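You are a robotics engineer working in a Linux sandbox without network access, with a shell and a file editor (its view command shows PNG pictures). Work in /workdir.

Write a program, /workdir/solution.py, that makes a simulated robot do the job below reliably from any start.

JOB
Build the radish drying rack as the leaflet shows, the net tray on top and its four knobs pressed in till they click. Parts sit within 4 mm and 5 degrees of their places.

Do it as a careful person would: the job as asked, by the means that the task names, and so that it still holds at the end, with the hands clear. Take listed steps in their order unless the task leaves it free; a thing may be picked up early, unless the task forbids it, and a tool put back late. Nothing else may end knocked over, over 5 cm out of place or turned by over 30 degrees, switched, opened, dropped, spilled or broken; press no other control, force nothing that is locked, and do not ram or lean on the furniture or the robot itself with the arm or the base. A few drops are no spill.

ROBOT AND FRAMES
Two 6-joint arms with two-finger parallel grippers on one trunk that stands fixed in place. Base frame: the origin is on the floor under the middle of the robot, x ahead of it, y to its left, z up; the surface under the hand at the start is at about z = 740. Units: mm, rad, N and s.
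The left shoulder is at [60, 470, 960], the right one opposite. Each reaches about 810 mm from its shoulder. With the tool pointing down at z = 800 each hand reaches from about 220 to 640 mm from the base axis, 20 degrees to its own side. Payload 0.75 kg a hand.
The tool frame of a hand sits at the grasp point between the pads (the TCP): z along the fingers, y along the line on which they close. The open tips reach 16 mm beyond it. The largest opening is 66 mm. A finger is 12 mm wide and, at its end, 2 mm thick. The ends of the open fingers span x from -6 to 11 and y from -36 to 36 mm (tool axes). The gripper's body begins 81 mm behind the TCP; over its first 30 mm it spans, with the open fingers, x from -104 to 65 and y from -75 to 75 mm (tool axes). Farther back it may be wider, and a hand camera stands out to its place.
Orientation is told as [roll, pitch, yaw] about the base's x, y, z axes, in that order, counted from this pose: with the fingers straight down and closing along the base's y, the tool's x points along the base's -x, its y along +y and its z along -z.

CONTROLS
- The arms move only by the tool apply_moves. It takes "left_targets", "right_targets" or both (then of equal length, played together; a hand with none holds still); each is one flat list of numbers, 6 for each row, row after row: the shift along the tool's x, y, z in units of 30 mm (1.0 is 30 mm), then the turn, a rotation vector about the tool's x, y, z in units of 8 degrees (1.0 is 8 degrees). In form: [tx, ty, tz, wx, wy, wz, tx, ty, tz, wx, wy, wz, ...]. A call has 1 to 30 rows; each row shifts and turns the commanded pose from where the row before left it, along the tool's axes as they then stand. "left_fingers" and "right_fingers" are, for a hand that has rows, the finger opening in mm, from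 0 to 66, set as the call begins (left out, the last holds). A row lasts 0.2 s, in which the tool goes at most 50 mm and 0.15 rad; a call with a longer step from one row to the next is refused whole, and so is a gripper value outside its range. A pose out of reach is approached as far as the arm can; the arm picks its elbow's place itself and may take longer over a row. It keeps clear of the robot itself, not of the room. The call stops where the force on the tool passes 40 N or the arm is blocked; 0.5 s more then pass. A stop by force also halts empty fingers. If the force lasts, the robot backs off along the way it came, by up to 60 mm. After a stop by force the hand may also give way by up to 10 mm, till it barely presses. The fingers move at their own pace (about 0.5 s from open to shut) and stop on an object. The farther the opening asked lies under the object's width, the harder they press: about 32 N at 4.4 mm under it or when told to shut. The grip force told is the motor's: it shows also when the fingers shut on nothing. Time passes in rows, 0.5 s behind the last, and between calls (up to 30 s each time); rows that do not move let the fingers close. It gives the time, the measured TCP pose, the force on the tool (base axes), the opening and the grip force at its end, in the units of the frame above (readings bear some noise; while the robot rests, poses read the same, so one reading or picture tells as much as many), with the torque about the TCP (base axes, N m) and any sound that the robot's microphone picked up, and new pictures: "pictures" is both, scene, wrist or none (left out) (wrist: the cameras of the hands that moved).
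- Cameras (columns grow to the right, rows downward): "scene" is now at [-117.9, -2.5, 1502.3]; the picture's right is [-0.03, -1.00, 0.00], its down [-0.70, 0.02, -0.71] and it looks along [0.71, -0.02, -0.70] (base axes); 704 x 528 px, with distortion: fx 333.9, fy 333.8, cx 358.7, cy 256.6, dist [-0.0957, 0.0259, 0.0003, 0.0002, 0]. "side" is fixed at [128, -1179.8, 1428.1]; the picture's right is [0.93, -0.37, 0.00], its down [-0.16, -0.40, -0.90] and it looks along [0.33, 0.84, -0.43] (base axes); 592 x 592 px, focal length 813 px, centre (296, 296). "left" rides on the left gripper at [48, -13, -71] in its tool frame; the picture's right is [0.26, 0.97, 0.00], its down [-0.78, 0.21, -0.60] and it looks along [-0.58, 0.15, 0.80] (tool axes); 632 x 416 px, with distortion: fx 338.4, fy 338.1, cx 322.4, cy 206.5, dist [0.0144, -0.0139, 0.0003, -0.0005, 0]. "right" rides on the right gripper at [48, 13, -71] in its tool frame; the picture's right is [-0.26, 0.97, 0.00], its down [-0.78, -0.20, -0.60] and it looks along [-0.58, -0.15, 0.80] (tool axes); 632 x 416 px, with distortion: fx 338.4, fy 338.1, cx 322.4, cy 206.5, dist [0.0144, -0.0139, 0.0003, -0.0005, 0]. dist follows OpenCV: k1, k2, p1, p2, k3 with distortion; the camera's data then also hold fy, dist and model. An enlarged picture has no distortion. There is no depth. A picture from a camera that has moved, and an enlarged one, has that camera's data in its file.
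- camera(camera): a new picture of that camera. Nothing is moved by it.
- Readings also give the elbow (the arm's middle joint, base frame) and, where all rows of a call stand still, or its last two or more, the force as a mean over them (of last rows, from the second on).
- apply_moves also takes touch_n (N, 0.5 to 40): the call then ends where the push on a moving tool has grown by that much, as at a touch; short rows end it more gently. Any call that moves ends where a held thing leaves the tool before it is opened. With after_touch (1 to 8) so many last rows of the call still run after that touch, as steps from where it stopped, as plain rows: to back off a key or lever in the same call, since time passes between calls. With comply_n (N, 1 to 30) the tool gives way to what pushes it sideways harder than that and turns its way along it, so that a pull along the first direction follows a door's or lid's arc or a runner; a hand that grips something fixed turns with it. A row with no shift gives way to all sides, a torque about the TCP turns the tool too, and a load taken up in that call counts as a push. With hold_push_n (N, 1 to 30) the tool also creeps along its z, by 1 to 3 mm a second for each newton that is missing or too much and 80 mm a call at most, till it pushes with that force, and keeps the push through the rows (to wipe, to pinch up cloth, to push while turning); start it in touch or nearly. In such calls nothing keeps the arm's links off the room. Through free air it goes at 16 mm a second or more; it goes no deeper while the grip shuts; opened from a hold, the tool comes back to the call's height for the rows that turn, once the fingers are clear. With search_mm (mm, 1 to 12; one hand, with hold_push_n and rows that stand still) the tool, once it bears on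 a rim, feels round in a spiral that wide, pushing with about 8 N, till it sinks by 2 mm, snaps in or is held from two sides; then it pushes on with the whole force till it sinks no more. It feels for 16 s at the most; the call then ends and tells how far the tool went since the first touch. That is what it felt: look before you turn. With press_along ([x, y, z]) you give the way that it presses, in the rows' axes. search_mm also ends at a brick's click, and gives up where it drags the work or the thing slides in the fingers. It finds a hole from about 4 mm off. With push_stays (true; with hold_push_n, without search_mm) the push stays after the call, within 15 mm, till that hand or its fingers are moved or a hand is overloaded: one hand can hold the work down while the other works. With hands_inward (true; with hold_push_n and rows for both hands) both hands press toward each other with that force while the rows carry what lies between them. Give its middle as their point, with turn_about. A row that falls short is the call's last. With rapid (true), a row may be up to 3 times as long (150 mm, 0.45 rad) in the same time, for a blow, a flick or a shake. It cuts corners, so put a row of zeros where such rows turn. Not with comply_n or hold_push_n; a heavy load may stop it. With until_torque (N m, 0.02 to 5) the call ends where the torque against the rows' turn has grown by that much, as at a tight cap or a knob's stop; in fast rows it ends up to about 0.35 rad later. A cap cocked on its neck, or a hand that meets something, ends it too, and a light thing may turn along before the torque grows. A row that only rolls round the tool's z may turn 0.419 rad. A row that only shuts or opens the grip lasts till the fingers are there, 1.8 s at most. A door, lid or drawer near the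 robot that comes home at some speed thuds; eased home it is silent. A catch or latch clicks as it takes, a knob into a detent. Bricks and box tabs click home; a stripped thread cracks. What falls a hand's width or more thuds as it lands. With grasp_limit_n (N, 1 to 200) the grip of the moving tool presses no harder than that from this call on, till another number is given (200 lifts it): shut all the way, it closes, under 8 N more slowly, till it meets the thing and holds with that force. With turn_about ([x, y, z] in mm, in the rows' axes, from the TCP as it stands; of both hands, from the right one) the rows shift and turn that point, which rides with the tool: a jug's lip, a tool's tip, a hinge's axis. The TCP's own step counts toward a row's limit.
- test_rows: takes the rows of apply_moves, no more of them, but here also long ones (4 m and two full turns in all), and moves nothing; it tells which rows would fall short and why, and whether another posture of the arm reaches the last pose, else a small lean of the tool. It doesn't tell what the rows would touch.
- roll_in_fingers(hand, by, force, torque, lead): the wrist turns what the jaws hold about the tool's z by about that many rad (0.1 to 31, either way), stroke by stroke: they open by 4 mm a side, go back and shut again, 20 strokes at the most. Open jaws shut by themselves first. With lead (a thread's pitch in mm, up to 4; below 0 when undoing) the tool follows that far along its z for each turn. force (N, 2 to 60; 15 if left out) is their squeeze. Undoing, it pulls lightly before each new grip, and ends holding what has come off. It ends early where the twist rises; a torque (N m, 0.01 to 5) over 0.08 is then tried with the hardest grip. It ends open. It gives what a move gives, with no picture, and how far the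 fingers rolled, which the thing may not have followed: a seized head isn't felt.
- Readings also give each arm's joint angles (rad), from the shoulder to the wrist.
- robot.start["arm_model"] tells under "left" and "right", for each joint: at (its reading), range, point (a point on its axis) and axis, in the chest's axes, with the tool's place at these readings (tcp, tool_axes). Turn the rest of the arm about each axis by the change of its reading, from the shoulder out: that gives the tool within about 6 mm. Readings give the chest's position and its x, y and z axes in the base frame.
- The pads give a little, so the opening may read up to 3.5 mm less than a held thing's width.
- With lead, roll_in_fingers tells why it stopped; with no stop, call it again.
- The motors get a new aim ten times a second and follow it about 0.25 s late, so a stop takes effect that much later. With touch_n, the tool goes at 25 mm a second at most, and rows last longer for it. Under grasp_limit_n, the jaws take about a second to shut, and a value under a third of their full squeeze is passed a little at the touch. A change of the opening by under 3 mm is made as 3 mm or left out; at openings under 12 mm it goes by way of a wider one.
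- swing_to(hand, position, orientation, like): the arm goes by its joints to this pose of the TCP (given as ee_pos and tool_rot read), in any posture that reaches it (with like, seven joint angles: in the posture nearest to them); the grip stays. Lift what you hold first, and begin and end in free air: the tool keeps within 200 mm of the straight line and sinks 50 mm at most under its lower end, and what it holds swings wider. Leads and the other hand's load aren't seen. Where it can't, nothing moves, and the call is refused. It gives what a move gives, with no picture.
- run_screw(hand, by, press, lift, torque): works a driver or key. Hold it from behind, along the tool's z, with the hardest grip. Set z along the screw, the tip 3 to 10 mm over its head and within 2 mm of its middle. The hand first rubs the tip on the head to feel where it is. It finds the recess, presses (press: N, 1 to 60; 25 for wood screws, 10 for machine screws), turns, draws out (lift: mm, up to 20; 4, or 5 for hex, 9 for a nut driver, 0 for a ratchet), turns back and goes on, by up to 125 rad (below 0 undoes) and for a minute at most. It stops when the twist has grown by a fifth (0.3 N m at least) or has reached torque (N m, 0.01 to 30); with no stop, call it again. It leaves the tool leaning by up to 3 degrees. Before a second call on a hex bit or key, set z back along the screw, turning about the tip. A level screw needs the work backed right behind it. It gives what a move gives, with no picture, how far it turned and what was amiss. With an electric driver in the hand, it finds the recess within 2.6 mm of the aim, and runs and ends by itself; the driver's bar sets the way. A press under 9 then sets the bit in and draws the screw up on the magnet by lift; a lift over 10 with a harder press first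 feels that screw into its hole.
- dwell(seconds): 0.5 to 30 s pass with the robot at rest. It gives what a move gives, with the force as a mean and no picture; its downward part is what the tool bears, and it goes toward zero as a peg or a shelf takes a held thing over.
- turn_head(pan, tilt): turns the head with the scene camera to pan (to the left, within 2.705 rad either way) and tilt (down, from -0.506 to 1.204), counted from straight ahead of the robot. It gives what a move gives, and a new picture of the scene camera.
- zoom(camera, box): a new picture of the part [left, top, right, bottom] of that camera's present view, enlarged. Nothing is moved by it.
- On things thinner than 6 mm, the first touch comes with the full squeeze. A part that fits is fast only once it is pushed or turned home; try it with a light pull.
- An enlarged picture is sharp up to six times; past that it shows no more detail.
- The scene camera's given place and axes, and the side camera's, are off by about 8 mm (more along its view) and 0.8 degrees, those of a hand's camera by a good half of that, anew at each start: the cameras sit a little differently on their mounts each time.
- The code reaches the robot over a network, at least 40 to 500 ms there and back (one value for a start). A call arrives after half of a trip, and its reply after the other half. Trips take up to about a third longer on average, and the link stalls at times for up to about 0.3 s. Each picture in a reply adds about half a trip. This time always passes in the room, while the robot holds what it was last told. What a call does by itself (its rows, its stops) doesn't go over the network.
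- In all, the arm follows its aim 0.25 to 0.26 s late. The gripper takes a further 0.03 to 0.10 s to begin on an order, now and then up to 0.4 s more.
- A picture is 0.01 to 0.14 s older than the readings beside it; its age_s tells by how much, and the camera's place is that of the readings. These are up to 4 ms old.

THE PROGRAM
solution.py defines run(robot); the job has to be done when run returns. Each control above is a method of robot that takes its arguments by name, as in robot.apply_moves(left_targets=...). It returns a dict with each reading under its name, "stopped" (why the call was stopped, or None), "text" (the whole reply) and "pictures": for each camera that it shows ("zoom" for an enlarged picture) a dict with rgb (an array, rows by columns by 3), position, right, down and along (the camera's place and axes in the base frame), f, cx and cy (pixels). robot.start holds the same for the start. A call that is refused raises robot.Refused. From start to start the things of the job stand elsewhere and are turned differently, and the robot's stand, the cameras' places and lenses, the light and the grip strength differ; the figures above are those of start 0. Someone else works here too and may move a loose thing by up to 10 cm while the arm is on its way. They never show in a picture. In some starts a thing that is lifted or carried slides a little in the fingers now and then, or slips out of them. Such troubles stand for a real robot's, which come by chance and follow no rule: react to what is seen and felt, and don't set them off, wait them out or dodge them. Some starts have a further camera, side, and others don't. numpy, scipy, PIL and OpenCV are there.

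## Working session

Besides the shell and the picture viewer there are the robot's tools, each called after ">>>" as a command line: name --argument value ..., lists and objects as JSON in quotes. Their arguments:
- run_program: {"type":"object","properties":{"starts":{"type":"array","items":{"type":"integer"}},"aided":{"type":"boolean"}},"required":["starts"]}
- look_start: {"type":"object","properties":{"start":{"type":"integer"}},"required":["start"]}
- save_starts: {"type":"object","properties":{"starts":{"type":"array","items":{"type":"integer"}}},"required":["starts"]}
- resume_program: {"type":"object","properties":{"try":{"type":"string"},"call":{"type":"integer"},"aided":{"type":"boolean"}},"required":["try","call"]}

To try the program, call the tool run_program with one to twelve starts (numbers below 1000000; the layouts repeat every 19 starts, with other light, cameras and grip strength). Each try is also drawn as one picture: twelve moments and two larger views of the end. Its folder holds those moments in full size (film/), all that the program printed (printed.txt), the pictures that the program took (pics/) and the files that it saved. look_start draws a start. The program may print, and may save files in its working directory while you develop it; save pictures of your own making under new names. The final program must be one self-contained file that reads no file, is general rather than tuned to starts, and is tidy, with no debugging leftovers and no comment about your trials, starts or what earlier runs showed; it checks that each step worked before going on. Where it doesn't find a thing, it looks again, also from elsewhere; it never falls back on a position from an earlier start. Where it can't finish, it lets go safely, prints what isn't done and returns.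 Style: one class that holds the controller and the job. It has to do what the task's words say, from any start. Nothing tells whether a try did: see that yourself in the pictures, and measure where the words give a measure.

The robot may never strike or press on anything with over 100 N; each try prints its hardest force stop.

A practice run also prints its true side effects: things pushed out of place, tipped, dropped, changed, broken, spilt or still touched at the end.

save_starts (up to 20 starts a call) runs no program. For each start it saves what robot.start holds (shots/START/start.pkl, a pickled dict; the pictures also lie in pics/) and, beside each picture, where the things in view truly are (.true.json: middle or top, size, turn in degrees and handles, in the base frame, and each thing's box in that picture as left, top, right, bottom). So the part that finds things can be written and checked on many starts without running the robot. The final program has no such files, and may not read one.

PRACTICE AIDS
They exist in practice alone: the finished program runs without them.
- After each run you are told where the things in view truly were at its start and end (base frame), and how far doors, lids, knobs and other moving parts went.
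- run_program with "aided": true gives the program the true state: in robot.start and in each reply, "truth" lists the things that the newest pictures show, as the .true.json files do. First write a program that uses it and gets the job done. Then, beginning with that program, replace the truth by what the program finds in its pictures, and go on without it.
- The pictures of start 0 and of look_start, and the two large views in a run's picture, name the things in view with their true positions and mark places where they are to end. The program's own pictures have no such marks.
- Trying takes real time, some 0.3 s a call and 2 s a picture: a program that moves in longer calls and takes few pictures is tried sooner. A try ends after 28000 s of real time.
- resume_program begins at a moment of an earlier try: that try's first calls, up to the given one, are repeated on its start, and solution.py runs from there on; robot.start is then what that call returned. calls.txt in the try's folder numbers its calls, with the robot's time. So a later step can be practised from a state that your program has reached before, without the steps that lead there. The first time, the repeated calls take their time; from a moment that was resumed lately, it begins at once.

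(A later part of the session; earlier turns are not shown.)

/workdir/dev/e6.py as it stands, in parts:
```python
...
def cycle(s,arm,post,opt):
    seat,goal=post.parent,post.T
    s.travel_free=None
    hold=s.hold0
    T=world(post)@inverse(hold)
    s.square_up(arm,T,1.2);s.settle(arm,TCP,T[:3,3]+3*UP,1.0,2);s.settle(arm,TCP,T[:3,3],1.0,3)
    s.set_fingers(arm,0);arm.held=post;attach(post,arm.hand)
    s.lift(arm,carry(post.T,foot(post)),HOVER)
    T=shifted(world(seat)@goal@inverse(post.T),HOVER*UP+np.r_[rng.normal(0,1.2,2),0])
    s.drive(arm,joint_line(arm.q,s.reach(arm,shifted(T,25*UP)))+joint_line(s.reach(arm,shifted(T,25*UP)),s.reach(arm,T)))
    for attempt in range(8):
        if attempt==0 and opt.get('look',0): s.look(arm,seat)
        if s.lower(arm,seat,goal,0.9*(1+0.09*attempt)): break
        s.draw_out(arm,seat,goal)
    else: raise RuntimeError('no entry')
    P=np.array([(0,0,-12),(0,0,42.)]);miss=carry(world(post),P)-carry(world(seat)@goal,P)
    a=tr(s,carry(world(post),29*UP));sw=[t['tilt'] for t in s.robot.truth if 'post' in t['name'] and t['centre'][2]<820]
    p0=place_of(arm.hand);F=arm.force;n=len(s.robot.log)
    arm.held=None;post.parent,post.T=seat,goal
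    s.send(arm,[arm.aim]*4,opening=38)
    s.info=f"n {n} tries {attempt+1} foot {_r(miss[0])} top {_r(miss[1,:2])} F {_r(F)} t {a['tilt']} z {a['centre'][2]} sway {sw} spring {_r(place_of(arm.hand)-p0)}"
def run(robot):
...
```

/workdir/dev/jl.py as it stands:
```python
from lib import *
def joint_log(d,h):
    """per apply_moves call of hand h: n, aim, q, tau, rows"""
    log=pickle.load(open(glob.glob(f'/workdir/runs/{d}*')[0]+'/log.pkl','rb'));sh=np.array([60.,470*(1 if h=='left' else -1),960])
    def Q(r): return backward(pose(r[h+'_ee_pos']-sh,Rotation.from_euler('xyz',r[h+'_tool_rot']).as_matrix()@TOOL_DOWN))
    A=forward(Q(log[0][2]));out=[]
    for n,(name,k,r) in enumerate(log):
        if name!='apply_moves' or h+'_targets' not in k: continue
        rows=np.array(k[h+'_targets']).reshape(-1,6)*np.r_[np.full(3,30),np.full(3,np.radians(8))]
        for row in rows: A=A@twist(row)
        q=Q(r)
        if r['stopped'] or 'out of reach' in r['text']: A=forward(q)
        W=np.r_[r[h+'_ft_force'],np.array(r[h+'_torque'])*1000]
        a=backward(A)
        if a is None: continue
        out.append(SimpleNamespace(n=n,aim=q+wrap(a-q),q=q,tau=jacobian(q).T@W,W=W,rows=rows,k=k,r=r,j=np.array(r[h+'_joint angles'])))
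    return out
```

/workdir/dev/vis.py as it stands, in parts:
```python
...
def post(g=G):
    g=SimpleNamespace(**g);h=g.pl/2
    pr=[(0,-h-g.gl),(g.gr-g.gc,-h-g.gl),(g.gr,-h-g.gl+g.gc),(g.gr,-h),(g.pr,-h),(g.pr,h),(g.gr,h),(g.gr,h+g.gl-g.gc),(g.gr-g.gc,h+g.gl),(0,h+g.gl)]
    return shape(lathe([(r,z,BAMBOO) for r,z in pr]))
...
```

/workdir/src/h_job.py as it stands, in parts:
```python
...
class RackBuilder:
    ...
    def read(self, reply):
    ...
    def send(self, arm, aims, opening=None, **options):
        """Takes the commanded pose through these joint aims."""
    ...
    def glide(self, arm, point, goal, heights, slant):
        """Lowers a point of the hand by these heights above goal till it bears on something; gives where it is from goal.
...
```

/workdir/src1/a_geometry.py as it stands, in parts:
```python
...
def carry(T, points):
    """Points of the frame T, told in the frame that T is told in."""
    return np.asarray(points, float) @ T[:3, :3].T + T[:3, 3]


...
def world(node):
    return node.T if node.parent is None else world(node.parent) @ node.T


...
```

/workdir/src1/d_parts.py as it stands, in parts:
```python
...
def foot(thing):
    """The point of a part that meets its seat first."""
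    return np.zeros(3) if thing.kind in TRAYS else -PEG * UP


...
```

```bash
cd /workdir && cat src/0_head.py src/b_shapes.py src/e_arms.py
```

```text
"""Builds the radish drying rack: drip tray, posts, slatted tray, posts, net tray, knobs.

The parts are found by fitting their shapes to the edges in the pictures. Lengths are in mm,
angles in rad unless a name or a note says degrees.
"""

import contextlib
import itertools
from types import SimpleNamespace

import cv2
import numpy as np
from scipy.optimize import least_squares
from scipy.spatial import ConvexHull, KDTree
from scipy.spatial.transform import Rotation

TABLE_Z = 740.0


# ---------------------------------------------------------------- shapes

TABLE, BAMBOO, BROWN, BOARD, HOLE, METAL, NET, RED, DARK, ROOM = range(10)
COLOURS = np.array([(95, 118, 135), (175, 140, 85), (135, 90, 60), (88, 60, 48), (42, 24, 14),
                    (160, 160, 158), (55, 115, 70), (155, 40, 35), (36, 36, 36), (165, 162, 152)], float)


def lathe(profile, x=0.0, y=0.0):
    """Bands of a turned solid; the profile's (radius, z, material) run upward along its outside."""
    return [(x, y, r0, z0, r1, z1, m) for (r0, z0, m), (r1, z1, _) in zip(profile, profile[1:])]


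def hull(corners, material):
    """A convex solid: its face planes, its edges and its material."""
    corners = np.array(corners, float)
    solid = ConvexHull(corners)
    planes, edges = solid.equations, []
    for face, neighbours in enumerate(solid.neighbors):
        for k, other in enumerate(neighbours):
            if other > face and planes[face, :3] @ planes[other, :3] < 0.99:
                edges.append(corners[np.delete(solid.simplices[face], k)])
    return np.unique(planes.round(6), axis=0), np.array(edges), material


def block(xs, ys, zs, material):
    return hull(list(itertools.product(xs, ys, zs)), material)


def shape(bands=(), hulls=(), hidden=(), fine=()):
    """A shape of turned bands and convex solids; hidden solids give no edges, fine ones only from near by."""
    bands = np.array(bands, float).reshape(-1, 7)
    rings = np.unique(np.r_[bands[:, :4], bands[:, [0, 1, 4, 5]]], axis=0)
    rings = rings[rings[:, 2] > 0]
    solids = [*hulls, *hidden, *fine]
    rim = np.c_[rings[:, 2], rings[:, 2], 0 * rings[:, 2]]
    extent = np.concatenate([rings[:, [0, 1, 3]] - rim, rings[:, [0, 1, 3]] + rim]
                            + [edges.reshape(-1, 3) for _, edges, _ in solids])
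    lines, details = (np.concatenate([np.zeros((0, 2, 3))] + [solid[1] for solid in some]) for some in (hulls, fine))
    return SimpleNamespace(bands=bands, rings=rings, lines=lines, details=details, solids=solids,
                           low=extent.min(0), high=extent.max(0))


def cast_shape(form, origin, rays):
    """Distance, material and normal where unit rays from origin first meet a shape."""
    count = len(rays)
    reach, material, normal = np.full(count, np.inf), np.zeros(count, int), np.zeros((count, 3))
    every = np.arange(count)

    def take(t, m, n):
        nearer = t < reach
        reach[nearer], material[nearer], normal[nearer] = t[nearer], m[nearer], n[nearer]

    if len(form.bands):
        x, y, r0, z0, r1, z1, kind = form.bands.T
        ox, oy, oz = origin[0] - x, origin[1] - y, origin[2] - z0
        dx, dy, dz = rays[:, :1], rays[:, 1:2], rays[:, 2:]
        flat = z0 == z1
        slope = (r1 - r0) / np.where(flat, 1, z1 - z0)
        radius = r0 + slope * oz
        a = dx * dx + dy * dy - (slope * dz) ** 2
        b = ox * dx + oy * dy - radius * slope * dz
        root = np.sqrt(b * b - a * (ox * ox + oy * oy - radius ** 2))
        t = np.where(flat, -oz / dz, (-b - np.sign(z1 - z0) * root) / a)
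        px, py = ox + t * dx, oy + t * dy
        r = np.hypot(px, py)
        share = np.where(flat, (r - r0) / (r1 - r0), (oz + t * dz) / (z1 - z0))
        t = np.where((t > 0) & (share >= 0) & (share <= 1), t, np.inf)
        k = t.argmin(1)
        out = (z1 - z0)[k] / r[every, k]
        take(t[every, k], kind[k].astype(int),
             unit(np.c_[px[every, k] * out, py[every, k] * out, (r0 - r1)[k]]))
    for planes, _, kind in form.solids:
        rate = rays @ planes[:, :3].T
        t = -(planes[:, :3] @ origin + planes[:, 3]) / rate
        entries = np.where(rate < 0, t, -np.inf)
        k = entries.argmax(1)
        entry = entries[every, k]
        hit = (entry > 0) & (entry < np.where(rate > 0, t, np.inf).min(1))
        take(np.where(hit, entry, np.inf), np.full(count, kind), planes[k, :3])
    return reach, material, normal


def cast(things, origin, rays):
    """As cast_shape for a whole scene on the table; also tells which thing is met (-1: none)."""
    with np.errstate(all="ignore"):
        reach = np.where(rays[:, 2] < 0, (TABLE_Z - 3 - origin[2]) / rays[:, 2], 1e6)
        material, normal = np.full(len(rays), TABLE), np.tile(UP, (len(rays), 1))
        owner = np.full(len(rays), -1)
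        for number, thing in enumerate(things):
            T, form = world(thing), thing.shape
            start, local = carry(inverse(T), origin), rays @ T[:3, :3]
            a, b = (form.low - 0.1 - start) / local, (form.high + 0.1 - start) / local
            near = np.flatnonzero(np.maximum(np.minimum(a, b).max(1), 0) < np.maximum(a, b).min(1))
            if len(near):
                t, m, n = cast_shape(form, start, local[near])
                nearer = t < np.where(owner[near] < 0, np.inf, reach[near])
                k = near[nearer]
                reach[k], material[k], owner[k] = t[nearer], m[nearer], number
                normal[k] = n[nearer] @ T[:3, :3].T
    return reach, material, normal, owner


def outline(form, eye, pitch):
    """Points and tangents along a shape's edges and silhouettes, pitch radians apart for the eye."""
    x, y, r0, z0, r1, z1, _ = form.bands[form.bands[:, 3] < form.bands[:, 5]].T
    ex, ey = eye[0] - x, eye[1] - y
    cosine = (r0 + (r1 - r0) / (z1 - z0) * (eye[2] - z0)) / np.maximum(np.hypot(ex, ey), 1e-6)
    lines = [form.lines, form.details] if np.linalg.norm(eye) < 350 else [form.lines]
    for side in (1, -1):
        phi = np.arctan2(ey, ex) + side * np.arccos(np.clip(cosine, -1, 1))
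        ends = [np.c_[x + r * np.cos(phi), y + r * np.sin(phi), z] for r, z in ((r0, z0), (r1, z1))]
        lines.append(np.stack(ends, 1)[np.abs(cosine) < 1])
    points, tangents = [np.zeros((0, 3))], [np.zeros((0, 3))]
    for a, b in np.concatenate(lines):
        count = int(round(np.linalg.norm(b - a) / (pitch * np.linalg.norm((a + b) / 2 - eye))))
        points.append(a + np.outer((np.arange(count) + 0.5) / max(count, 1), b - a))
        tangents.append(np.tile(unit(b - a), (count, 1)))
    for x, y, r, z in form.rings:
        count = max(6, int(3 * np.pi * r / (pitch * np.linalg.norm(eye - (x, y, z)))))
        phi = (np.arange(count) + 0.3) * 2 * np.pi / count
        points.append(np.c_[x + r * np.cos(phi), y + r * np.sin(phi), np.full(count, z)])
        tangents.append(np.c_[-np.sin(phi), np.cos(phi), np.zeros(count)])
    return np.concatenate(points), np.concatenate(tangents)


# ---------------------------------------------------------------- arms and hands

UPPER_ARM, UPPER_BEND, FOREARM, HAND_LENGTH = 305.86, 0.196, 300.0, 199.8
JOINT_LOW = np.array([-1.9, -1.5, 0.6, -2.6, 0.22, -2.98])
JOINT_HIGH = np.array([1.9, 1.22, 2.95, 2.6, 2.12, 2.98])
FRICTION = np.array([1.5, 4.5, 6.0, 2.0, 2.0, 2.0]) / 1000  # how far an aim runs ahead of its joint, unloaded
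STIFFNESS = 230e3  # N mm per rad
LINK_WEIGHTS = np.array([10.9, 11.0, 5.15])  # N, as if at the elbow, the wrist and the TCP
EASY_LOAD = 13.2e3  # N mm; with an eighth more the shoulder can no longer lift
SHIFT_GRID = np.array(list(itertools.product(range(-4, 5), repeat=3)), float)
ERROR_SPREAD = np.r_[np.full(6, 0.05), spread(12, 1.2), spread(1, 0.3)]
MOUNTS = {"left": (48, -12.7, -70, -0.544, -0.4181, 1.2642),
          "right": (48, 12.7, -70, -0.4479, -0.5822, 1.7592)}
HAND_BODY = [block((-28, 28), (-75, 75), (-115, -78), DARK), block((-112, 0), (-32, 32), (-160, -86), DARK),
             hull([(x, y, z) for x, z in ((25, -70), (57, -66), (66, -78), (25, -115)) for y in (-26, 26)], DARK),
             block((-38, 38), (-45, 45), (-225, -110), DARK)]


def finger_shape(side):
    blade = [(x, y, 16.2) for x in (-1.55, 8.36) for y in (0, 2)]
    blade += [(x, y, -39.7) for x, y in ((21.1, 5.46), (19.67, 26.3), (-21.43, 5.46), (-20.43, 26.3))]
    knuckle = [(x, y, z) for y in (2, 30)
               for x, z in ((19.6, -36.7), (28.6, -45.7), (32.6, -53.7), (29.6, -65), (-22.4, -39.7), (-30.4, -65))]
    return shape([], [hull(np.multiply(blade, (1, side, 1)), DARK)], [hull(np.multiply(knuckle, (1, side, 1)), DARK)])


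def make_arm(name):
    """An arm: its joints as read (q) and as commanded (aim), its errors, and the nodes of its hand."""
    side = 1 if name == "left" else -1
    hand = frame(np.eye(4))
    return SimpleNamespace(
        name=name, side=side, shoulder=np.array([60.0, 470 * side, 960]), hand=hand, held=None,
        q=None, aim=None, way=np.zeros(6), sag=np.zeros(6), width=66.0, force=np.zeros(3),
        errors=np.zeros(18), slack=np.eye(4), sightings=[], camera=frame(twist(np.array(MOUNTS[name])), hand),
        body=frame(np.eye(4), hand, shape(hidden=HAND_BODY), kind="hand"),
        fingers=[frame(np.eye(4), hand, finger_shape(s), kind="finger") for s in (-1, 1)])


def elbow_and_wrist(q):
    upper, fore = q[1] + UPPER_BEND, q[1] + q[2]
    elbow = UPPER_ARM * np.array([np.sin(upper), 0, np.cos(upper)])
    return np.array([elbow, elbow + FOREARM * np.array([np.sin(fore), 0, np.cos(fore)])]) @ about_z(q[0]).T


def forward(q):
    """The tool's pose, seen from the shoulder."""
    R = about_z(q[0]) @ about_y(q[1] + q[2]) @ about_z(q[3]) @ about_y(q[4]) @ about_z(q[5])
    return pose(elbow_and_wrist(q)[1] + HAND_LENGTH * R[:, 2], R)


def backward(T):
    """The joints for a tool pose seen from the shoulder, elbow up; None if it lies too far."""
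    wrist = T[:3, 3] - HAND_LENGTH * T[:3, 2]
    out, span = np.hypot(*wrist[:2]), np.linalg.norm(wrist)
    cosine = (UPPER_ARM ** 2 + span ** 2 - FOREARM ** 2) / (2 * UPPER_ARM * span)
    if cosine > 1:
        return None
    upper = np.arctan2(out, wrist[2]) - np.arccos(cosine)
    fore = np.arctan2(out - UPPER_ARM * np.sin(upper), wrist[2] - UPPER_ARM * np.cos(upper))
    M = (about_z(bearing(wrist)) @ about_y(fore)).T @ T[:3, :3]
    return np.array([bearing(wrist), upper - UPPER_BEND, fore - upper + UPPER_BEND, np.arctan2(M[1, 2], M[0, 2]),
                     np.arccos(np.clip(M[2, 2], -1, 1)), np.arctan2(M[2, 1], -M[2, 0])])


def jacobian(q):
    """How the tool shifts and turns, in base axes, with each joint."""
    T = forward(q)
    moved = [forward(q + step) for step in 1e-5 * np.eye(6)]
    return 1e5 * np.array([np.r_[M[:3, 3] - T[:3, 3], rotation_vector(M[:3, :3] @ T[:3, :3].T)] for M in moved]).T


def modelled_pose(arm, q, errors):
    """Where the hand truly is at these readings, given the errors of the joints, the base and the tool."""
    return shifted(twist(errors[6:12]) @ forward(q + errors[:6]) @ twist(errors[12:]), arm.shoulder)


def hand_pose(arm, q):
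    return modelled_pose(arm, q, arm.errors) @ arm.slack


def joints_for(arm, T, margin=0.0):
    """The readings that truly put the hand at T; None if they lie beyond the limits less a margin."""
    errors = arm.errors
    q = backward(inverse(twist(errors[6:12])) @ shifted(T, -arm.shoulder) @ inverse(twist(errors[12:]) @ arm.slack))
    if q is None:
        return None
    q = wrap(q - errors[:6])
    return q if np.all((q > JOINT_LOW + margin) & (q < JOINT_HIGH - margin)) else None


def learn_errors(arm):
    """Fits the arm's errors to the poses in which its camera has seen the hand."""
    def misses(x):
        return np.concatenate([untwist(inverse(modelled_pose(arm, q, x * ERROR_SPREAD)) @ T) / doubt
                               for q, T, doubt in arm.sightings] + [x])

    arm.errors = least_squares(misses, arm.errors / ERROR_SPREAD, loss="soft_l1", f_scale=2.5, max_nfev=12).x * ERROR_SPREAD


def shoulder_load(q, load):
    """The torque on the shoulder from the weight of the arm, and of a load that has its pose in the hand."""
    T, outward = forward(q), about_z(q[0])[:, 0]
    torque = LINK_WEIGHTS @ np.vstack([elbow_and_wrist(q), T[:3, 3]]) @ outward
    return torque + (WEIGHTS[load.kind] * carry(T, load.T[:3, 3]) @ outward if load else 0)


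def friction(arm, q):
    """The joints' friction at q; the shoulder's grows with its load."""
    return FRICTION + (0, 0.26 * shoulder_load(q, arm.held) / STIFFNESS, 0, 0, 0, 0)


def aim_for(arm, q):
    """The aims that bring the joints to q, on the way that they are going."""
    return q + FRICTION + friction(arm, q) * (arm.way - 1) + arm.sag


def give_way(way, step, band):
    """What joints do when their aims step: how far they move, and how far they then pull against their friction."""
    strain = way * band + step
    return strain - np.clip(strain, -band, band), np.clip(strain / band, -1, 1)


def shift_for(arm, q, way, point, goal, height_weight, caution):
    """The shift of the command that brings a point of the hand nearest to goal, whichever joints stick.

    The more caution, the less the shift differs from the way to goal itself.
    """
    here = carry(hand_pose(arm, q), point)
    motion = 1e5 * np.array([carry(hand_pose(arm, q + step), point) - here for step in 1e-5 * np.eye(6)])
    steps = np.linalg.inv(jacobian(q))[:, :3].T
    best = miss = goal - here
    bands = np.outer((0.75, 1.25), friction(arm, q))
    for size in (4.5, 1.2, 0.3):
        shifts = best + size * SHIFT_GRID
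        cost = (caution * (shifts - miss) ** 2).sum(1)
        for band in bands:
            cost += (((give_way(way, shifts @ steps, band)[0] @ motion - miss) * (1, 1, height_weight)) ** 2).sum(1)
        best = shifts[cost.argmin()]
    return best


def leaning(heading, tilt, roll=0.0):
    """A tool that points down and leans its tips toward heading, the camera behind them; degrees of tilt and roll."""
    return about_z(heading) @ about_y(np.pi - np.radians(tilt)) @ about_z(np.radians(roll))


def rows_between(aims):
    """The rows of apply_moves that take the commanded pose through these joint aims."""
    poses = [forward(aim) for aim in aims]
    steps = [untwist(inverse(A) @ B) for A, B in zip(poses, poses[1:])]
    return np.array(steps) / np.r_[np.full(3, 30), np.full(3, np.radians(8))]


def joint_line(start, end, step=38.0, eased=True):
    """Joint vectors from start (left out) to end, with the tool going step mm a row at most."""
    A, B = forward(start), forward(end)
    length = max(np.abs(end - start)[:3].max() * 400, np.linalg.norm(B[:3, 3] - A[:3, 3]))
    count = int(max(length / step, np.abs(end - start).max() / 0.12)) + 1
    while True:
        share = np.arange(count + 1) / count
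        share = 0.2 * share + 0.4 * (1 - np.cos(np.pi * share)) if eased else share
        path = start + np.outer(share, end - start)
        rows = rows_between(path)
        excess = max(np.linalg.norm(rows[:, :3], axis=1).max() * 30 / step, np.linalg.norm(rows[:, 3:], axis=1).max() / 0.88)
        if excess <= 1:
            return list(path[1:])
        count = int(count * excess) + 1
```

```bash
cd /workdir && sed -n 270,300p src/h_job.py; cat src/d_parts.py; cat src/f_room.py
```

```text
                     for arm in arms]
            for arm, tray in zip(arms, trays):
                self.make_way(arm)
                self.calibrate_arm(arm, tray)
            self.survey()
            arms = [arm for arm, tray in zip(arms, trays) if len(arm.sightings) < 4
                    or np.linalg.norm(place_of(of_kind(self.things, tray.kind)[0]) - place_of(tray)) > 3]
            if not arms:
                self.calibrated = True
                return self.search_closely()
        raise RuntimeError(f"the {arms[0].name} arm could not be calibrated")

    def check_hold(self, arm, view):
        """Sees how the load sits in the fingers; it may have slid or turned between them."""
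        thing, hold, results = arm.held, arm.held.T, []
        for handicap, doubt in ((0, spread(2, 2)), (0.06, spread((7, 1.5, 7), (2, 12, 2)))):
            thing.parent, thing.T = frame(np.eye(4), arm.hand), hold
            groups, _ = fit([view], self.things + arm.fingers, [(thing.parent, doubt)], wanted=[thing])
            attach(thing, arm.hand)
            results.append((agreement(groups)[0] - handicap, thing.T))
        thing.T = max(results, key=lambda result: result[0])[1]

    def look(self, arm, target, play=1.0):
        """Corrects from fresh pictures where the hand, its load and a target are; play scales the target's own doubt."""
        views = [self.hand_view(arm)]
        if arm.held:
            self.check_hold(arm, views[0])
        if target is None:
            return
        root = lineage(target)[-1]
        group = family(self.things, root)
# ---------------------------------------------------------------- the kit

TRAY_HEIGHT, POST_BODY, PEG = 32.0, 58.0, 12.0
TIER = TRAY_HEIGHT + POST_BODY
WALL_TOP, FLOOR_TOP = 27.1, 7.7
POST_RADIUS, KNOB_RADIUS, KNOB_HEAD = 9.47, 11.65, 19.15
CORNERS = [np.array([x, y, TRAY_HEIGHT]) for x in (-110, 110) for y in (-68, 68)]
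HOLES = [np.array([x, 0, 16.0]) for x in range(-120, 121, 48)]
FLOORS = {"drip tray": METAL, "slatted tray": BAMBOO, "net tray": NET}
TRAYS = list(FLOORS)
COUNTS = {"post": 8, "knob": 4, "board": 2} | dict.fromkeys(TRAYS, 1)
WIDTHS = {"post": 2 * POST_RADIUS, "knob": 2 * KNOB_RADIUS} | dict.fromkeys(TRAYS, 8.0)
WEIGHTS = {"post": 0.15, "knob": 0.1} | dict.fromkeys(TRAYS, 2.0)  # N; the table bears the rest of the drip tray
LOWER_PEG = [(0, -11.8, BAMBOO), (4.7, -11.8, BAMBOO), (5.9, -10.6, BAMBOO)]


def tray_shape(floor):
    bush = [(0, 0, BROWN), (13.42, 0, BROWN), (13.42, 31.8, BROWN), (7.7, 31.8, BROWN),
            (6.15, 30.5, HOLE), (6.15, 18.8, HOLE), (0, 18.8, HOLE)]
    walls = [block((-101, 101), (y - 4, y + 4), (4.1, WALL_TOP), BAMBOO) for y in (-68, 68)]
    walls += [block((x - 4, x + 4), (-59, 59), (4.1, WALL_TOP), BAMBOO) for x in (-110, 110)]
    bands = [band for x, y, _ in CORNERS for band in lathe(bush, x, y)]
    if floor != BAMBOO:
        return shape(bands, walls + [block((-106, 106), (-64, 64), (4, FLOOR_TOP), floor)])
    slats = [block((x - 5.9, x + 5.9), (-64, 64), (4.85, FLOOR_TOP), floor) for x in 17.63 * np.arange(-5, 6)]
    return shape(bands, walls, fine=slats)


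def post_shape():
    half = LOWER_PEG + [(5.9, 0, BAMBOO), (POST_RADIUS, 0, BAMBOO)]
    return shape(lathe(half + [(r, POST_BODY - z, m) for r, z, m in half[::-1]]))


def knob_shape():
    head = [(5.9, 0), (10.9, 0), (KNOB_RADIUS, 3.6), (KNOB_RADIUS, 14.15), (9.05, KNOB_HEAD), (0, KNOB_HEAD)]
    return shape(lathe(LOWER_PEG + [(r, z, RED) for r, z in head]))


def board_shape():
    holes = [band for x, _, z in HOLES for band in lathe([(6.43, z + 0.05, HOLE), (0, z + 0.05, HOLE)], x)]
    return shape(holes, [block((-142, 142), (-20, 20), (0, 16), BOARD)])


def skin(form, pitch=7.0):
    """Points spread over a shape's edges and round faces."""
    points = [np.linspace(a, b, int(np.linalg.norm(b - a) / pitch) + 2) for a, b in [*form.lines, *form.details]]
    for x, y, r0, z0, r1, z1, _ in form.bands:
        for r, z in np.linspace((r0, z0), (r1, z1), int(abs(z1 - z0) / pitch) + 2):
            phi = np.linspace(0, 2 * np.pi, int(r) + 2)
            points.append(np.c_[x + r * np.cos(phi), y + r * np.sin(phi), np.full(len(phi), z)])
    points = np.concatenate(points)
    points = points[np.argsort(-points[:, 2], kind="stable")]
    return points[np.unique(np.round(points / 5), axis=0, return_index=True)[1]]


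SHAPES = {kind: tray_shape(floor) for kind, floor in FLOORS.items()}
SHAPES.update({"post": post_shape(), "knob": knob_shape(), "board": board_shape()})
SKINS = {kind: skin(form) for kind, form in SHAPES.items()}
BOXES = {kind: block(*zip(form.low, form.high), DARK) for kind, form in SHAPES.items()}


def part(kind, T, parent=None):
    """A part; trays and boards have their origin underneath, posts and knobs above the lower peg."""
    return frame(T, parent, SHAPES[kind], kind=kind)


def of_kind(things, *kinds):
    return [thing for thing in things if thing.kind in kinds]


def skins(things):
    return np.concatenate([np.zeros((0, 3))] + [carry(world(thing), SKINS[thing.kind]) for thing in things])


def foot(thing):
    """The point of a part that meets its seat first."""
    return np.zeros(3) if thing.kind in TRAYS else -PEG * UP


def fastener(tray):
    """The kind of part that goes into a tray's corners."""
    return "knob" if tray.kind == TRAYS[-1] else "post"


def rack(T, tiers):
    """The parts of a rack that stands at T and is built up to so many trays, the top one last."""
    things = [part(TRAYS[0], T)]
    for kind in TRAYS[1:tiers]:
        below = things[-1]
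        things += [part("post", pose(corner), below) for corner in CORNERS] + [part(kind, pose(TIER * UP), below)]
    return things


def laid(place, heading):
    """The pose of a post or knob that lies with its top toward heading."""
    return pose(place, about_z(heading) @ about_y(np.pi / 2))


def resting_poses(kind, spot):
    """Poses in which a part lies at a spot on the table."""
    if kind in TRAYS:
        return [pose(spot, about_z(turn)) for turn in np.radians((90, 45, 135, 0))]
    return [laid(spot + WIDTHS[kind] / 2 * UP, heading) for heading in np.radians((180, 90, -90, 0))]


def set_down(kind, T):
    """The pose T, raised or lowered till the part touches the table."""
    return shifted(T, (TABLE_Z - carry(T, SKINS[kind])[:, 2].min()) * UP)


def top_tray(things, base):
    return max(of_kind(family(things, base), *TRAYS), key=lambda tray: TRAYS.index(tray.kind))


def standing_in(things, tray, corner):
    """The post or knob in a tray's corner, or None."""
    return next((t for t in things if t.parent is tray and np.linalg.norm(t.T[:3, 3] - corner) < 10), None)


def in_socket(T, socket):
    """The pose of a post whose top is as at T, and whose lower peg is in a socket."""
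    top = carry(T, POST_BODY * UP)
    turn = rotation(np.cross(T[:3, 2], unit(top - carry(socket, -PEG / 2 * UP))))
    return pose(top, turn) @ shifted(T, -top)


def is_lying(thing):
    return abs(world(thing)[2, 2]) < 0.7


def leeway(thing, shift, turn):
    """The spread of a thing that may have shifted and turned on what it rests on."""
    return spread((0, shift, shift), (4 * turn, 0, 0)) if is_lying(thing) else spread((shift, shift, 0), (0, 0, turn))


# ---------------------------------------------------------------- room to move

SAFE_GAP = 25.0
PLATFORM = np.array([(x, y, z) for y in range(-700, 701, 14)
                     for x, z in ((190, 790), (190, 820), (190, 850), (160, 850), (130, 850), (100, 850))], float)


def obstacles(things, fence):
    """Points that the arms keep clear of."""
    return np.concatenate([PLATFORM, fence, skins(things)])


def fence_round(cells):
    """Points that wall in these cells of the plan, as far as they lie at the back of the table."""
    rim = PLAN[cells & grown(~cells, CELL) & (PLAN[..., 0] > 600)][::3]
    return np.concatenate([np.c_[rim, np.full(len(rim), TABLE_Z + height)] for height in range(10, 280, 24)])


def clearance(arm, q, points, width, load=None, low=False):
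    """The least gap between the arm at q, with its load, and the points or the table; if low, the tips may near that."""
    T = hand_pose(arm, q)
    solids = [(solid, T) for solid in HAND_BODY]
    for side, finger in zip((-1, 1), arm.fingers):
        solids += [(solid, T @ pose((0, side * width / 2, 0))) for solid in finger.shape.solids]
    gaps = [carry(P, edges)[..., 2].min() - TABLE_Z for (_, edges, _), P in solids]
    if low:
        gaps[len(HAND_BODY):] = [13 + 3.3 * gap for gap in gaps[len(HAND_BODY):]]
    if load is not None:
        solids.append((BOXES[load.kind], T @ load.T))
        gaps.append(carry(T @ load.T, SKINS[load.kind])[:, 2].min() - TABLE_Z)
    elbow, wrist = arm.shoulder + elbow_and_wrist(q)
    along = ((points - elbow) @ (wrist - elbow) / FOREARM ** 2).clip(0, 1)
    gaps.append(np.linalg.norm(points - elbow - np.outer(along, wrist - elbow), axis=1).min() - 45)
    points = points[np.linalg.norm(points - T[:3, 3], axis=1) < 280]
    if len(points):
        for (planes, _, _), P in solids:
            normals = planes[:, :3] @ P[:3, :3].T
            gaps.append((normals @ points.T + (planes[:, 3] - normals @ P[:3, 3])[:, None]).max(0).min())
    return min(gaps)


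def raised(arm, q, level, pull):
    """The joints for the same hand, lifted to a level and drawn toward the shoulder, further if need be."""
    T = hand_pose(arm, q)
    inward = unit((arm.shoulder - T[:3, 3]) * (1, 1, 0))
    for more in range(0, 200, 30):
        found = joints_for(arm, shifted(T, max(0, level - T[2, 3]) * UP + (pull + more) * inward))
        if found is not None:
            return found
    return q


def route(arm, goal, points):
    """A path of joint vectors to goal, as low and direct as the points allow; None if all would touch."""
    def gap(q):
        return clearance(arm, q, points, arm.width, arm.held)

    ends = [(hand_pose(arm, q)[:3, 3], gap(q)) for q in (arm.q, goal)]
    low = min(place[2] for place, _ in ends)
    detours = sorted(itertools.product(range(0, 361, 40), (0, 70, 140)), key=lambda d: d[0] + 1.3 * d[1])
    best, best_lack = None, 0.7 * SAFE_GAP
    for lift, pull in detours:
        stops = [arm.q] + [raised(arm, q, low + lift, pull) for q in (arm.q, goal)] + [goal]
        lack = 0.0
        for q in (q for a, b in zip(stops, stops[1:]) for q in joint_line(a, b, 22, eased=False)):
            place = hand_pose(arm, q)[:3, 3]
            wanted = min([SAFE_GAP] + [free + 0.2 * np.linalg.norm(place - end) - 3 for end, free in ends])
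            found = gap(q)
            lack = max(lack, SAFE_GAP * (wanted - found) / max(wanted, 4.0))
            if lack >= best_lack:
                break
        if lack < best_lack:
            best, best_lack = stops, lack
        if lack <= 0:
            break
    if best is None:
        return None
    return [q for a, b in zip(best, best[1:]) if np.abs(a - b).max() > 1e-4 for q in joint_line(a, b)] + [goal]
```

```bash
cd /workdir && cat src/g_plans.py; cat my/w3.py
```

```text
# ---------------------------------------------------------------- grips and plans

BACK_OFF, HOVER = 45.0, 24.0
SPINS = [pose(turn=about_z(angle)) for angle in np.radians(np.arange(0, 360, 15))]
TCP, FINGERTIP = np.zeros(3), np.array([6, 0, 16.2])
FAIR_COST = 5.0
DICE = np.random.default_rng(0)


def alike(kind, T):
    """The poses in which a part looks as it does at T."""
    return [T @ spin for spin in (SPINS[::12] if kind in TRAYS else SPINS)]


def pinch(place, heading, tilt, room):
    """The hand that pinches at place and reaches no farther than room below it; tilt in degrees."""
    R = leaning(heading, tilt)
    corner = max(-R[2, 0] * (x - 1.5) for x in (-5, 9))
    return pose(place, R) @ pose((-1.5, 0, -max(2.0, 16.2 + (room - corner) / R[2, 2])))


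def opening_for(load):
    """How wide the fingers open round a load that has its pose in the hand."""
    if load.kind in TRAYS:
        return 28.0
    return min(66.0, 2 * np.abs(carry(load.T, SKINS[load.kind])[:, 1]).max() + (19 if load.kind == "post" else 13))


def grasps(thing, makeshift):
    """Ways to take a thing where it is: for each, its cost and the hand poses that give the same hold.

    Makeshift ways pinch a knob askew; they serve only to lay it elsewhere.
    """
    T, kind = world(thing), thing.kind
    if kind in TRAYS:
        walls = [((x, 68 * s, WALL_TOP), 0, (x / 40) ** 2) for s in (-1, 1) for x in (0, -30, 30, -60, 60)]
        walls += [((110 * s, y, WALL_TOP), np.pi / 2, 0.6 + (y / 40) ** 2) for s in (-1, 1) for y in (0, -30, 30)]
        return [(cost + abs(tilt) / 40, [T @ pinch(place, heading + flip, tilt, WALL_TOP - FLOOR_TOP - 3)])
                for place, heading, cost in walls for flip in (0, np.pi) for tilt in (0, 12, -12, 24, -24, 36, -33, 44)]
    if is_lying(thing):
        ways = [(0, 9.5 if kind == "knob" else 36, tilt) for tilt in (-38, -33, -25, -12, 0, 12, 25, 33, 39, 45, 50, 54)]
        if kind == "knob" and makeshift:
            ways += [(skew, 9.5 if abs(skew) < 60 else 3.7, tilt)
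                     for skew in range(-75, 91, 15) if skew for tilt in (0, 25, 39, 45, 50)]
        return [(FAIR_COST * (skew != 0),
                 [pinch(carry(T, middle * UP), bearing(T[:, 2]) + np.radians(skew) + flip, tilt, WIDTHS[kind] / 2 - 2.2)])
                for skew, middle, tilt in ways for flip in (0, np.pi)]
    height = 9.5 if kind == "knob" else 42
    T = T if T[2, 2] > 0 else T @ pose(KNOB_HEAD * UP, TOOL_DOWN)
    return [(abs(tilt - 20) / 40, [T @ spin @ pinch(height * UP, 0, tilt, height - 2.2) for spin in SPINS])
            for tilt in (0, 10, 18, 26, 34, 42, 50, -20, -35)]


def posture_cost(q):
    room = np.minimum(q - JOINT_LOW, JOINT_HIGH - q)
    return (0.06 / (room + 0.04)).sum() + 0.3 * abs(q[3]) + 0.05 * abs(q[5])


def best_station(arm, poses, points, load, whim=0.0):
    """Of the hand poses for taking or leaving a load, the cheapest that can be come to and left: (cost, pose).

    With some whim it is not always the same one.
    """
    reachable, opening = [], opening_for(load) if load else 0
    for T in poses:
        if T[2, 2] > 0.25 or np.linalg.norm(T[:3, 3] - arm.shoulder) > 800:
            continue
        joints = []
        for P in (T, shifted(T, HOVER * UP), T @ pose(-BACK_OFF * UP)):
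            joints.append(joints_for(arm, P, 0.035))
            if joints[-1] is None:
                break
        else:
            strain = max(0.0, (shoulder_load(joints[0], load) - EASY_LOAD) / 700) ** 2
            glare = 4 * max(0.0, (T @ arm.camera.T)[2, 2] + 0.25)  # a camera that looks upward sees little
            reachable.append((max(map(posture_cost, joints)) + strain + glare + whim * DICE.random(), T, joints))
    best = (np.inf, None)
    for cost, T, (at, above, behind) in sorted(reachable, key=lambda r: r[0]):
        if cost >= best[0]:
            break
        gap = clearance(arm, at, points, opening, low=True)
        if gap > 3:
            gap = min(gap, clearance(arm, behind, points, opening), clearance(arm, above, points, opening) + 3)
        if gap > 3:
            best = min(best, (cost + max(0.0, 12 / gap - 0.6), T), key=lambda b: b[0])
    return best


def best_leaving(arm, kind, hold, goal, points, whim=0.0):
    """The cheapest hand pose for leaving a part at goal, given its pose in the hand: (cost, pose)."""
    return best_station(arm, [T @ inverse(hold) for T in alike(kind, goal)], points, part(kind, hold), whim)


def takings(arms, thing, points, makeshift=False):
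    """The ways to take a thing that are open among these points, each with cost, arm and hold; the cheapest first."""
    holders = [arm for arm in arms if arm.held is thing]
    ways = [SimpleNamespace(cost=0.0, thing=thing, arm=arm, hold=thing.T) for arm in holders]
    for (cost, poses), arm in itertools.product([] if holders else grasps(thing, makeshift), arms):
        more, T = best_station(arm, poses, points, part(thing.kind, inverse(poses[0]) @ world(thing)))
        if T is not None:
            ways.append(SimpleNamespace(cost=cost + more, thing=thing, arm=arm, hold=inverse(T) @ world(thing)))
    return sorted(ways, key=lambda way: way.cost)


def best_move(ways, goal, points, whim=0.0):
    """Of the ways to take a thing, the cheapest for leaving it at goal; with some whim, not always the same one."""
    best = SimpleNamespace(cost=np.inf)
    for way in ways:
        cost = way.cost + whim * DICE.random()
        if cost < best.cost:
            cost += best_leaving(way.arm, way.thing.kind, way.hold, goal, points)[0]
        if cost < best.cost:
            best = SimpleNamespace(**vars(way) | {"cost": cost})
    return best


def gap_around(T, points):
    """How far the points stay, seen from above, from a tray at T."""
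    beyond = np.abs(carry(inverse(T), points)[:, :2]) - SHAPES[TRAYS[0]].high[:2]
    return np.linalg.norm(beyond.clip(0), axis=1).min(initial=1000)


def sweep(start, goal, step):
    """The poses of a tray that slides from start to goal by the shorter turn, step mm apart at its corners."""
    turn = wrap(2 * (bearing(goal[:, 0]) - bearing(start[:, 0]))) / 2
    shift = goal[:3, 3] - start[:3, 3]
    count = int((np.linalg.norm(shift) + 130 * abs(turn)) / step) + 2
    return [pose(start[:3, 3] + share * shift, about_z(share * turn) @ start[:3, :3]) for share in np.linspace(0, 1, count)]


def in_the_way(poses, points, gap):
    """Whether a tray that goes through these poses comes nearer to the points than gap, and than it starts."""
    gaps = [gap_around(T, points) for T in poses]
    return min(gaps) < min(gap, gaps[0] - 0.5) or gaps[-1] < gap


def best_slide(ways, goal, points):
    """Of the ways to take a tray, the cheapest for sliding it to goal."""
    best = SimpleNamespace(cost=np.inf)
    for way in ways:
        cost = way.cost
        for T in sweep(world(way.thing), goal, 50)[:0:-1]:
            if cost < best.cost:
                more = best_station(way.arm, [T @ inverse(way.hold)], points, part(way.thing.kind, way.hold))[0]
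                cost = max(cost, way.cost + more)
        if cost < best.cost:
            best = SimpleNamespace(**vars(way) | {"cost": cost})
    return best


def site_cost(arms, T, points):
    """How awkward it is to build the rack at T among these points."""
    corners, gap = carry(T, CORNERS), gap_around(T, points)
    reach = np.min([np.linalg.norm((corners - arm.shoulder)[:, :2], axis=1) for arm in arms], axis=0).max()
    if gap < 8 or reach > 690:
        return np.inf
    return max(0, reach - 590) / 25 + max(0, 390 - corners[:, 0].min()) / 30 + max(0, 70 / gap - 1.5)


def building_costs(arms, T, ways, points):
    """The costs of bringing each tray, given the ways to take it, and each knob to a rack at T."""
    built = rack(T, len(TRAYS))
    for kind in TRAYS[::-1]:
        level = built.index(of_kind(built, kind)[0])
        if kind in ways:
            bring = best_move if level else best_slide
            yield bring(ways[kind], world(built[level]), np.r_[points, skins(built[:level])]).cost
    hold = inverse(pinch(9.5 * UP, 0, 65, 9))
    for corner in CORNERS:
        goal = world(built[-1]) @ pose(corner)
        yield min(best_leaving(arm, "knob", hold, goal, np.r_[points, skins(built)])[0] for arm in arms)


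def same_stand(A, B):
    """Whether trays at these poses stand alike."""
    return np.abs(np.sort(carry(A, CORNERS), 0) - np.sort(carry(B, CORNERS), 0)).max() < 15


def ordered_corners(tray):
    """A tray's corners, the two on the left first and of each two the far one first."""
    corners = sorted(CORNERS, key=lambda corner: -carry(world(tray), corner)[1])
    return [corner for two in (corners[:2], corners[2:]) for corner in sorted(two, key=lambda c: -carry(world(tray), c)[0])]


import sys;sys.path.insert(0,'/workdir/dev')
from jl import *
f=lambda v,s='%5.1f':' '.join(s%u for u in v)
for D in sorted(sum([glob.glob(f'/workdir/runs/{a}*') for a in sys.argv[1:]],[])):
    d=D.split('/')[-1]
    for h in ('left','right'):
        L=joint_log(d,h)
        for i in range(4,len(L)-1):
            x,p=L[i],L[i-1]
            if x.k.get(h+'_fingers',0)>25 and 16<p.r[h+'_gripper_width']<19.5 and x.r[h+'_ee_pos'][2]>790:
                c=about_z(-x.q[0]);A,B=forward(p.q),forward(x.q)
                mv=[y for y in L[i-6:i] if np.abs(y.rows).max()>1e-6];j=L.index(mv[-1]) if 0 else [k for k in range(i-6,i) if np.abs(L[k].rows).max()>1e-6][-1]
                print(d[:3],d[9:],h[0],'%4d'%x.n,'z%4.0f'%x.r[h+'_ee_pos'][2],'tilt%3.0f'%angle_between(A[:3,2],-UP),'y.r %4.1f'%abs((c@A[:3,1])[0]),'spring',f(c@(B-A)[:3,3]),'F',f(c@p.W[:3]),'M',f(c@p.W[3:],'%4.0f'),'lastdq',f(1000*(L[j].q-L[j-1].q)[[1,2,4]],'%4.0f'),x.r.get('heard') or L[i+1].r.get('heard') or '')
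```

```bash
cd /workdir && cat build.py && python - <<'E'
import re
s=open('dev/e6.py').read()
s=s.replace("""    P=np.array([(0,0,-12),(0,0,42.)])""","""    ends=carry(post.T,foot(post)),carry(world(seat)@goal,foot(post));w0=arm.width;g=''
    if opt.get('limit'): r=s.send(arm,[arm.aim]*3,grasp_limit_n=opt['limit']);g=f"grip {r[arm.name+'_gripper_force']:.1f} w {arm.width-w0:.1f}"
    if opt.get('loose'): r=s.send(arm,[arm.aim]*3,opening=w0+opt['loose']);g=f"grip {r[arm.name+'_gripper_force']:.1f} w {arm.width-w0:.1f}"
    if opt.get('down'): s.glide(arm,*ends,opt['down'],0)
    P=np.array([(0,0,-12),(0,0,42.)])""")
s=s.replace("s.send(arm,[arm.aim]*4,opening=38)","s.send(arm,[arm.aim]*4,opening=38,**({'grasp_limit_n':200} if opt.get('limit') else {}))")
s=s.replace('tries {attempt+1} foot','tries {attempt+1} {g} foot')
open('dev/e6.py','w').write(s)
E
cat > dev/cfg6.py <<'E'
SEED,RUN,CALL=1,'044_start83',471
BACK=np.array([-1.2,-1.2,0.9])
CONDS=[('loose',20,dict(loose=0.7,down=(-0.5,-2))),('touch',20,dict(down=(0.3,-0.5,-1.3,-2)))]
E
python build.py dbg w e6
```

```text
import sys,glob
parts=sorted(glob.glob('/workdir/src/*.py'))
s=''.join(open(p).read() for p in parts)
for extra in sys.argv[1:]: s+='\n\n'+open(f'/workdir/dev/{extra}.py').read()
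open('/workdir/solution.py','w').write(s.rstrip('\n')+'\n')
compile(s,'solution.py','exec');print(len(s.splitlines()),'lines')
2125 lines
```

>>> resume_program --try "044_start83" --call 471 --aided true

```text
start 83: the program ran to its end; ended at 776 s after 34 calls; force stops 0; side effects: none; picture: runs/057_start83/film.png
truly, at the start (base frame, mm): drip tray middle [499.0, 20.0, 756.0], turned -73.0 degrees; slatted tray middle [492.0, 481.0, 756.0], turned -138.0 degrees; net tray middle [548.0, -322.0, 756.0], turned 175.0 degrees; bamboo post middle [428.0, 212.0, 785.0], turned -85.0 degrees; bamboo post middle [436.0, -167.0, 785.0], turned -90.0 degrees; bamboo post middle [476.0, 216.0, 785.0], turned -85.0 degrees; bamboo post middle [484.0, -167.0, 785.0], turned -90.0 degrees; bamboo post middle [523.0, 220.0, 785.0], turned -85.0 degrees; bamboo post middle [532.0, -167.0, 785.0], turned -90.0 degrees; bamboo post middle [571.0, 224.0, 785.0], turned -85.0 degrees; bamboo post middle [580.0, -167.0, 785.0], turned -90.0 degrees; corner knob middle [349.0, 36.0, 752.0], turned -54.0 degrees; corner knob middle [311.0, -253.0, 752.0], turned 125.0 degrees; corner knob middle [342.0, 265.0, 752.0], turned 12.0 degrees; corner knob middle [677.0, -108.0, 752.0], turned -157.0 degrees; peg board middle [460.0, -167.0, 748.0], turned -90.0 degrees
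truly, at the end (base frame, mm): drip tray middle [473.0, 19.0, 756.0], turned -90.0 degrees; slatted tray middle [473.0, 19.0, 846.0], turned 90.0 degrees; net tray middle [548.0, -322.0, 756.0], turned 175.0 degrees; bamboo post middle [540.0, 130.0, 801.0], turned -90.0 degrees; bamboo post middle [405.0, -92.0, 801.0], turned -29.0 degrees; bamboo post middle [404.0, 129.0, 801.0], turned -30.0 degrees; bamboo post middle [518.0, -139.0, 749.0], turned 88.0 degrees; bamboo post middle [540.0, 130.0, 891.0], turned -55.0 degrees; bamboo post middle [375.0, -128.0, 829.0], turned -44.0 degrees; bamboo post middle [586.0, 133.0, 750.0], turned 163.0 degrees; bamboo post middle [542.0, -91.0, 801.0], turned -55.0 degrees; corner knob middle [452.0, -537.0, 752.0], turned 90.0 degrees; corner knob middle [311.0, -253.0, 752.0], turned 125.0 degrees; corner knob middle [342.0, 265.0, 752.0], turned 12.0 degrees; corner knob middle [677.0, -108.0, 752.0], turned -157.0 degrees; peg board middle [460.0, -169.0, 748.0], turned -91.0 degrees
POP loose 0 n 34 tries 1 grip 23.1 w 0.0 foot 1.5 1.8 1.3 top 1.3 1.9 F -2.1 -1.1 6.3 t 0 z 891.0 sway [1, 1, 1, 2] spring 0.1 -0.1 -0.1 [(34, 'thud, thud')] 10
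end gone
```

```bash
cd /workdir && cat runs/057_start83/dbg.txt | tail -30; cat my/w2.py; python my/w2.py 057_start83 right 20 35
```

```text
[8 748s]   look r slatted tray rel -0.7 -1.2 0.1 moved -1.1 -1.5 -0.1 a=0.88/267 all=0.84/549 
[8 748s]     square n=0 off 0.0 0.0 -0.0
[9 749s]     settle z=170.1 n=1 off 0.2 0.4 -0.0 F -1.4 -0.4 -1.0
[10 750s]     settle z=167.1 n=1 off -0.2 -0.1 0.6 F 2.4 1.9 0.9
[11 751s]   grip 17.6
[15 756s]     lift n=4 0.1 0.2 24.0 F 0.7 0.8 -1.8
[18 758s]     settle z=134.4 n=2 off 1.0 -0.5 -2.4 F 0.0 0.6 -0.2
[18 758s]     square n=0 off 0.2 0.3 0.2
[21 761s]     glide n=2 from 1.3 -0.1 20.7 to -0.2 -0.0 16.7 F -0.6 0.3 0.1
[22 762s]   look r slatted tray rel 0.1 0.4 0.8 moved -0.1 0.1 0.0 a=0.83/198 all=0.84/392  hold 0.1 0.3 0.1 0.1 0.2 -0.0 a=0.51/37
[25 765s]     glide n=3 from -0.5 -0.5 16.2 to -0.2 -0.1 12.2 F -0.7 -0.2 1.4
[30 769s]     glide n=5 from -0.2 -0.1 12.2 to 0.4 0.5 1.1 F -0.3 0.1 0.4
[30 769s]   lower True 0.6 0.5 1.1 -0.4 0.2 -0.1
[33 773s]     glide n=2 from 0.4 0.5 0.8 to 1.5 1.8 1.3 F -2.1 -1.1 6.3
[34 776s] HEARD thud, thud
TRIAL loose 0 n 34 tries 1 grip 23.1 w 0.0 foot 1.5 1.8 1.3 top 1.3 1.9 F -2.1 -1.1 6.3 t 0 z 891.0 sway [1, 1, 1, 2] spring 0.1 -0.1 -0.1 [(34, 'thud, thud')] BIG
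Traceback (most recent call last):
  File "solution.py", line 2120, in run
    if not b or b['tilt']>3: raise RuntimeError('gone')
                             ^^^^^^^^^^^^^^^^^^^^^^^^^^
RuntimeError: gone

import sys;sys.path.insert(0,'/workdir/dev')
from jl import *
np.set_printoptions(precision=1,suppress=True,linewidth=220,floatmode='fixed')
d,h,a,b=sys.argv[1],sys.argv[2],int(sys.argv[3]),int(sys.argv[4])
L=joint_log(d,h);p=None
base=np.zeros(6)
for x in L:
    if a<=x.n<=b:
        R=forward(x.q)[:3,:3];c=about_z(-x.q[0])
        f=lambda v,s='%5.1f':' '.join(s%u for u in v)
        print(x.n,str(x.k.get(h+'_fingers',''))[:4].ljust(4),'F(r,t,z)',f(c@x.W[:3]),'M(r,t,z)',f(c@x.W[3:],'%4.0f'),'| aim-q',f(1000*(x.aim-x.q)),'| dq',f(1000*(x.q-p.q)) if p else '',x.r.get('heard') or '')
    p=x
20      F(r,t,z)  -0.0  -0.4   0.7 M(r,t,z)  -34   51   20 | aim-q  -1.8 -11.5   6.5   1.8   3.8  -8.8 | dq   1.3   1.4   8.0   1.4  -9.4   2.2 
21      F(r,t,z)  -0.2   0.6   0.1 M(r,t,z)   -5   50  -40 | aim-q  -2.1 -10.6   5.7   1.9   3.7  -9.2 | dq   0.3  -0.1   4.1  -0.1  -4.0   0.3 
22      F(r,t,z)  -1.0  -0.7   0.7 M(r,t,z)  -28   15   30 | aim-q  -1.8 -12.4   6.8   1.8   2.4  -8.8 | dq  -0.3   1.8  -1.1   0.1   1.4  -0.3 
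23      F(r,t,z)  -0.5  -0.5   1.5 M(r,t,z)   -7   -7   10 | aim-q  -2.3 -11.3   6.5   2.0   1.6  -9.4 | dq   0.0   0.3   0.5   0.0  -0.9  -0.0 
24      F(r,t,z)  -0.5  -0.3   1.5 M(r,t,z)  -18   93    0 | aim-q  -2.2  -9.3   5.7   2.0   0.4  -9.3 | dq   0.3   1.5   0.8  -0.1  -2.3   0.3 
25      F(r,t,z)  -0.6   0.4   1.4 M(r,t,z)   31   84   10 | aim-q  -2.2 -10.2   4.5   2.0   1.5  -9.4 | dq  -0.3   5.0   1.6   0.2  -5.6  -0.5 
26      F(r,t,z)  -0.5   0.1   1.7 M(r,t,z)  -18   93   20 | aim-q  -2.6 -10.6   6.5   2.1   2.0  -9.9 | dq   0.4   2.3   0.9  -0.1  -5.2   0.4 
27      F(r,t,z)  -0.8  -0.0   3.5 M(r,t,z)   18  113   10 | aim-q  -2.3  -6.1   4.8   2.0   1.2  -9.6 | dq  -0.3  -1.0   6.6   0.2  -7.6  -0.5 
28      F(r,t,z)  -0.7  -0.5   1.2 M(r,t,z)  -10  128   30 | aim-q  -2.1 -10.9  11.6   2.0  -2.9  -9.4 | dq  -0.2  10.1   0.2   0.2  -8.3  -0.5 
29      F(r,t,z)  -0.1   0.2   0.8 M(r,t,z)  -12   57  -20 | aim-q  -2.3  -9.1   7.9   2.1  -1.0  -9.6 | dq   0.2   0.5   6.6   0.0  -7.2   0.1 
30      F(r,t,z)  -0.1   0.3   0.4 M(r,t,z)   -3  106    0 | aim-q  -1.9 -11.4  10.9   2.0  -3.7  -9.3 | dq  -0.3   4.0  -0.9   0.1  -1.1  -0.4 
31 18.3 F(r,t,z)   0.1  -0.5   4.3 M(r,t,z)   39   91  -30 | aim-q  -1.9 -11.8  10.4   2.0  -2.9  -9.2 | dq   0.0   0.4   0.5   0.0  -0.8  -0.0 
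32      F(r,t,z)  -1.2  -1.2   5.5 M(r,t,z)   13  162  -10 | aim-q  -1.9 -10.1  12.0   2.0  -5.1  -9.3 | dq  -0.0  -0.1   0.3   0.0  -1.3  -0.0 
33      F(r,t,z)  -2.2   0.8   6.3 M(r,t,z)   57  203   10 | aim-q  -2.0  -5.5  14.9   2.1  -5.6  -9.4 | dq   0.1  -1.0   1.3   0.1  -7.3  -0.1 
34 38   F(r,t,z)   1.1   0.1  -0.2 M(r,t,z)  -33   79    0 | aim-q  -1.7  -5.6  14.7   1.9  -5.3  -9.0 | dq  -0.3   0.1   0.2   0.1  -0.3  -0.4 thud, thud
```

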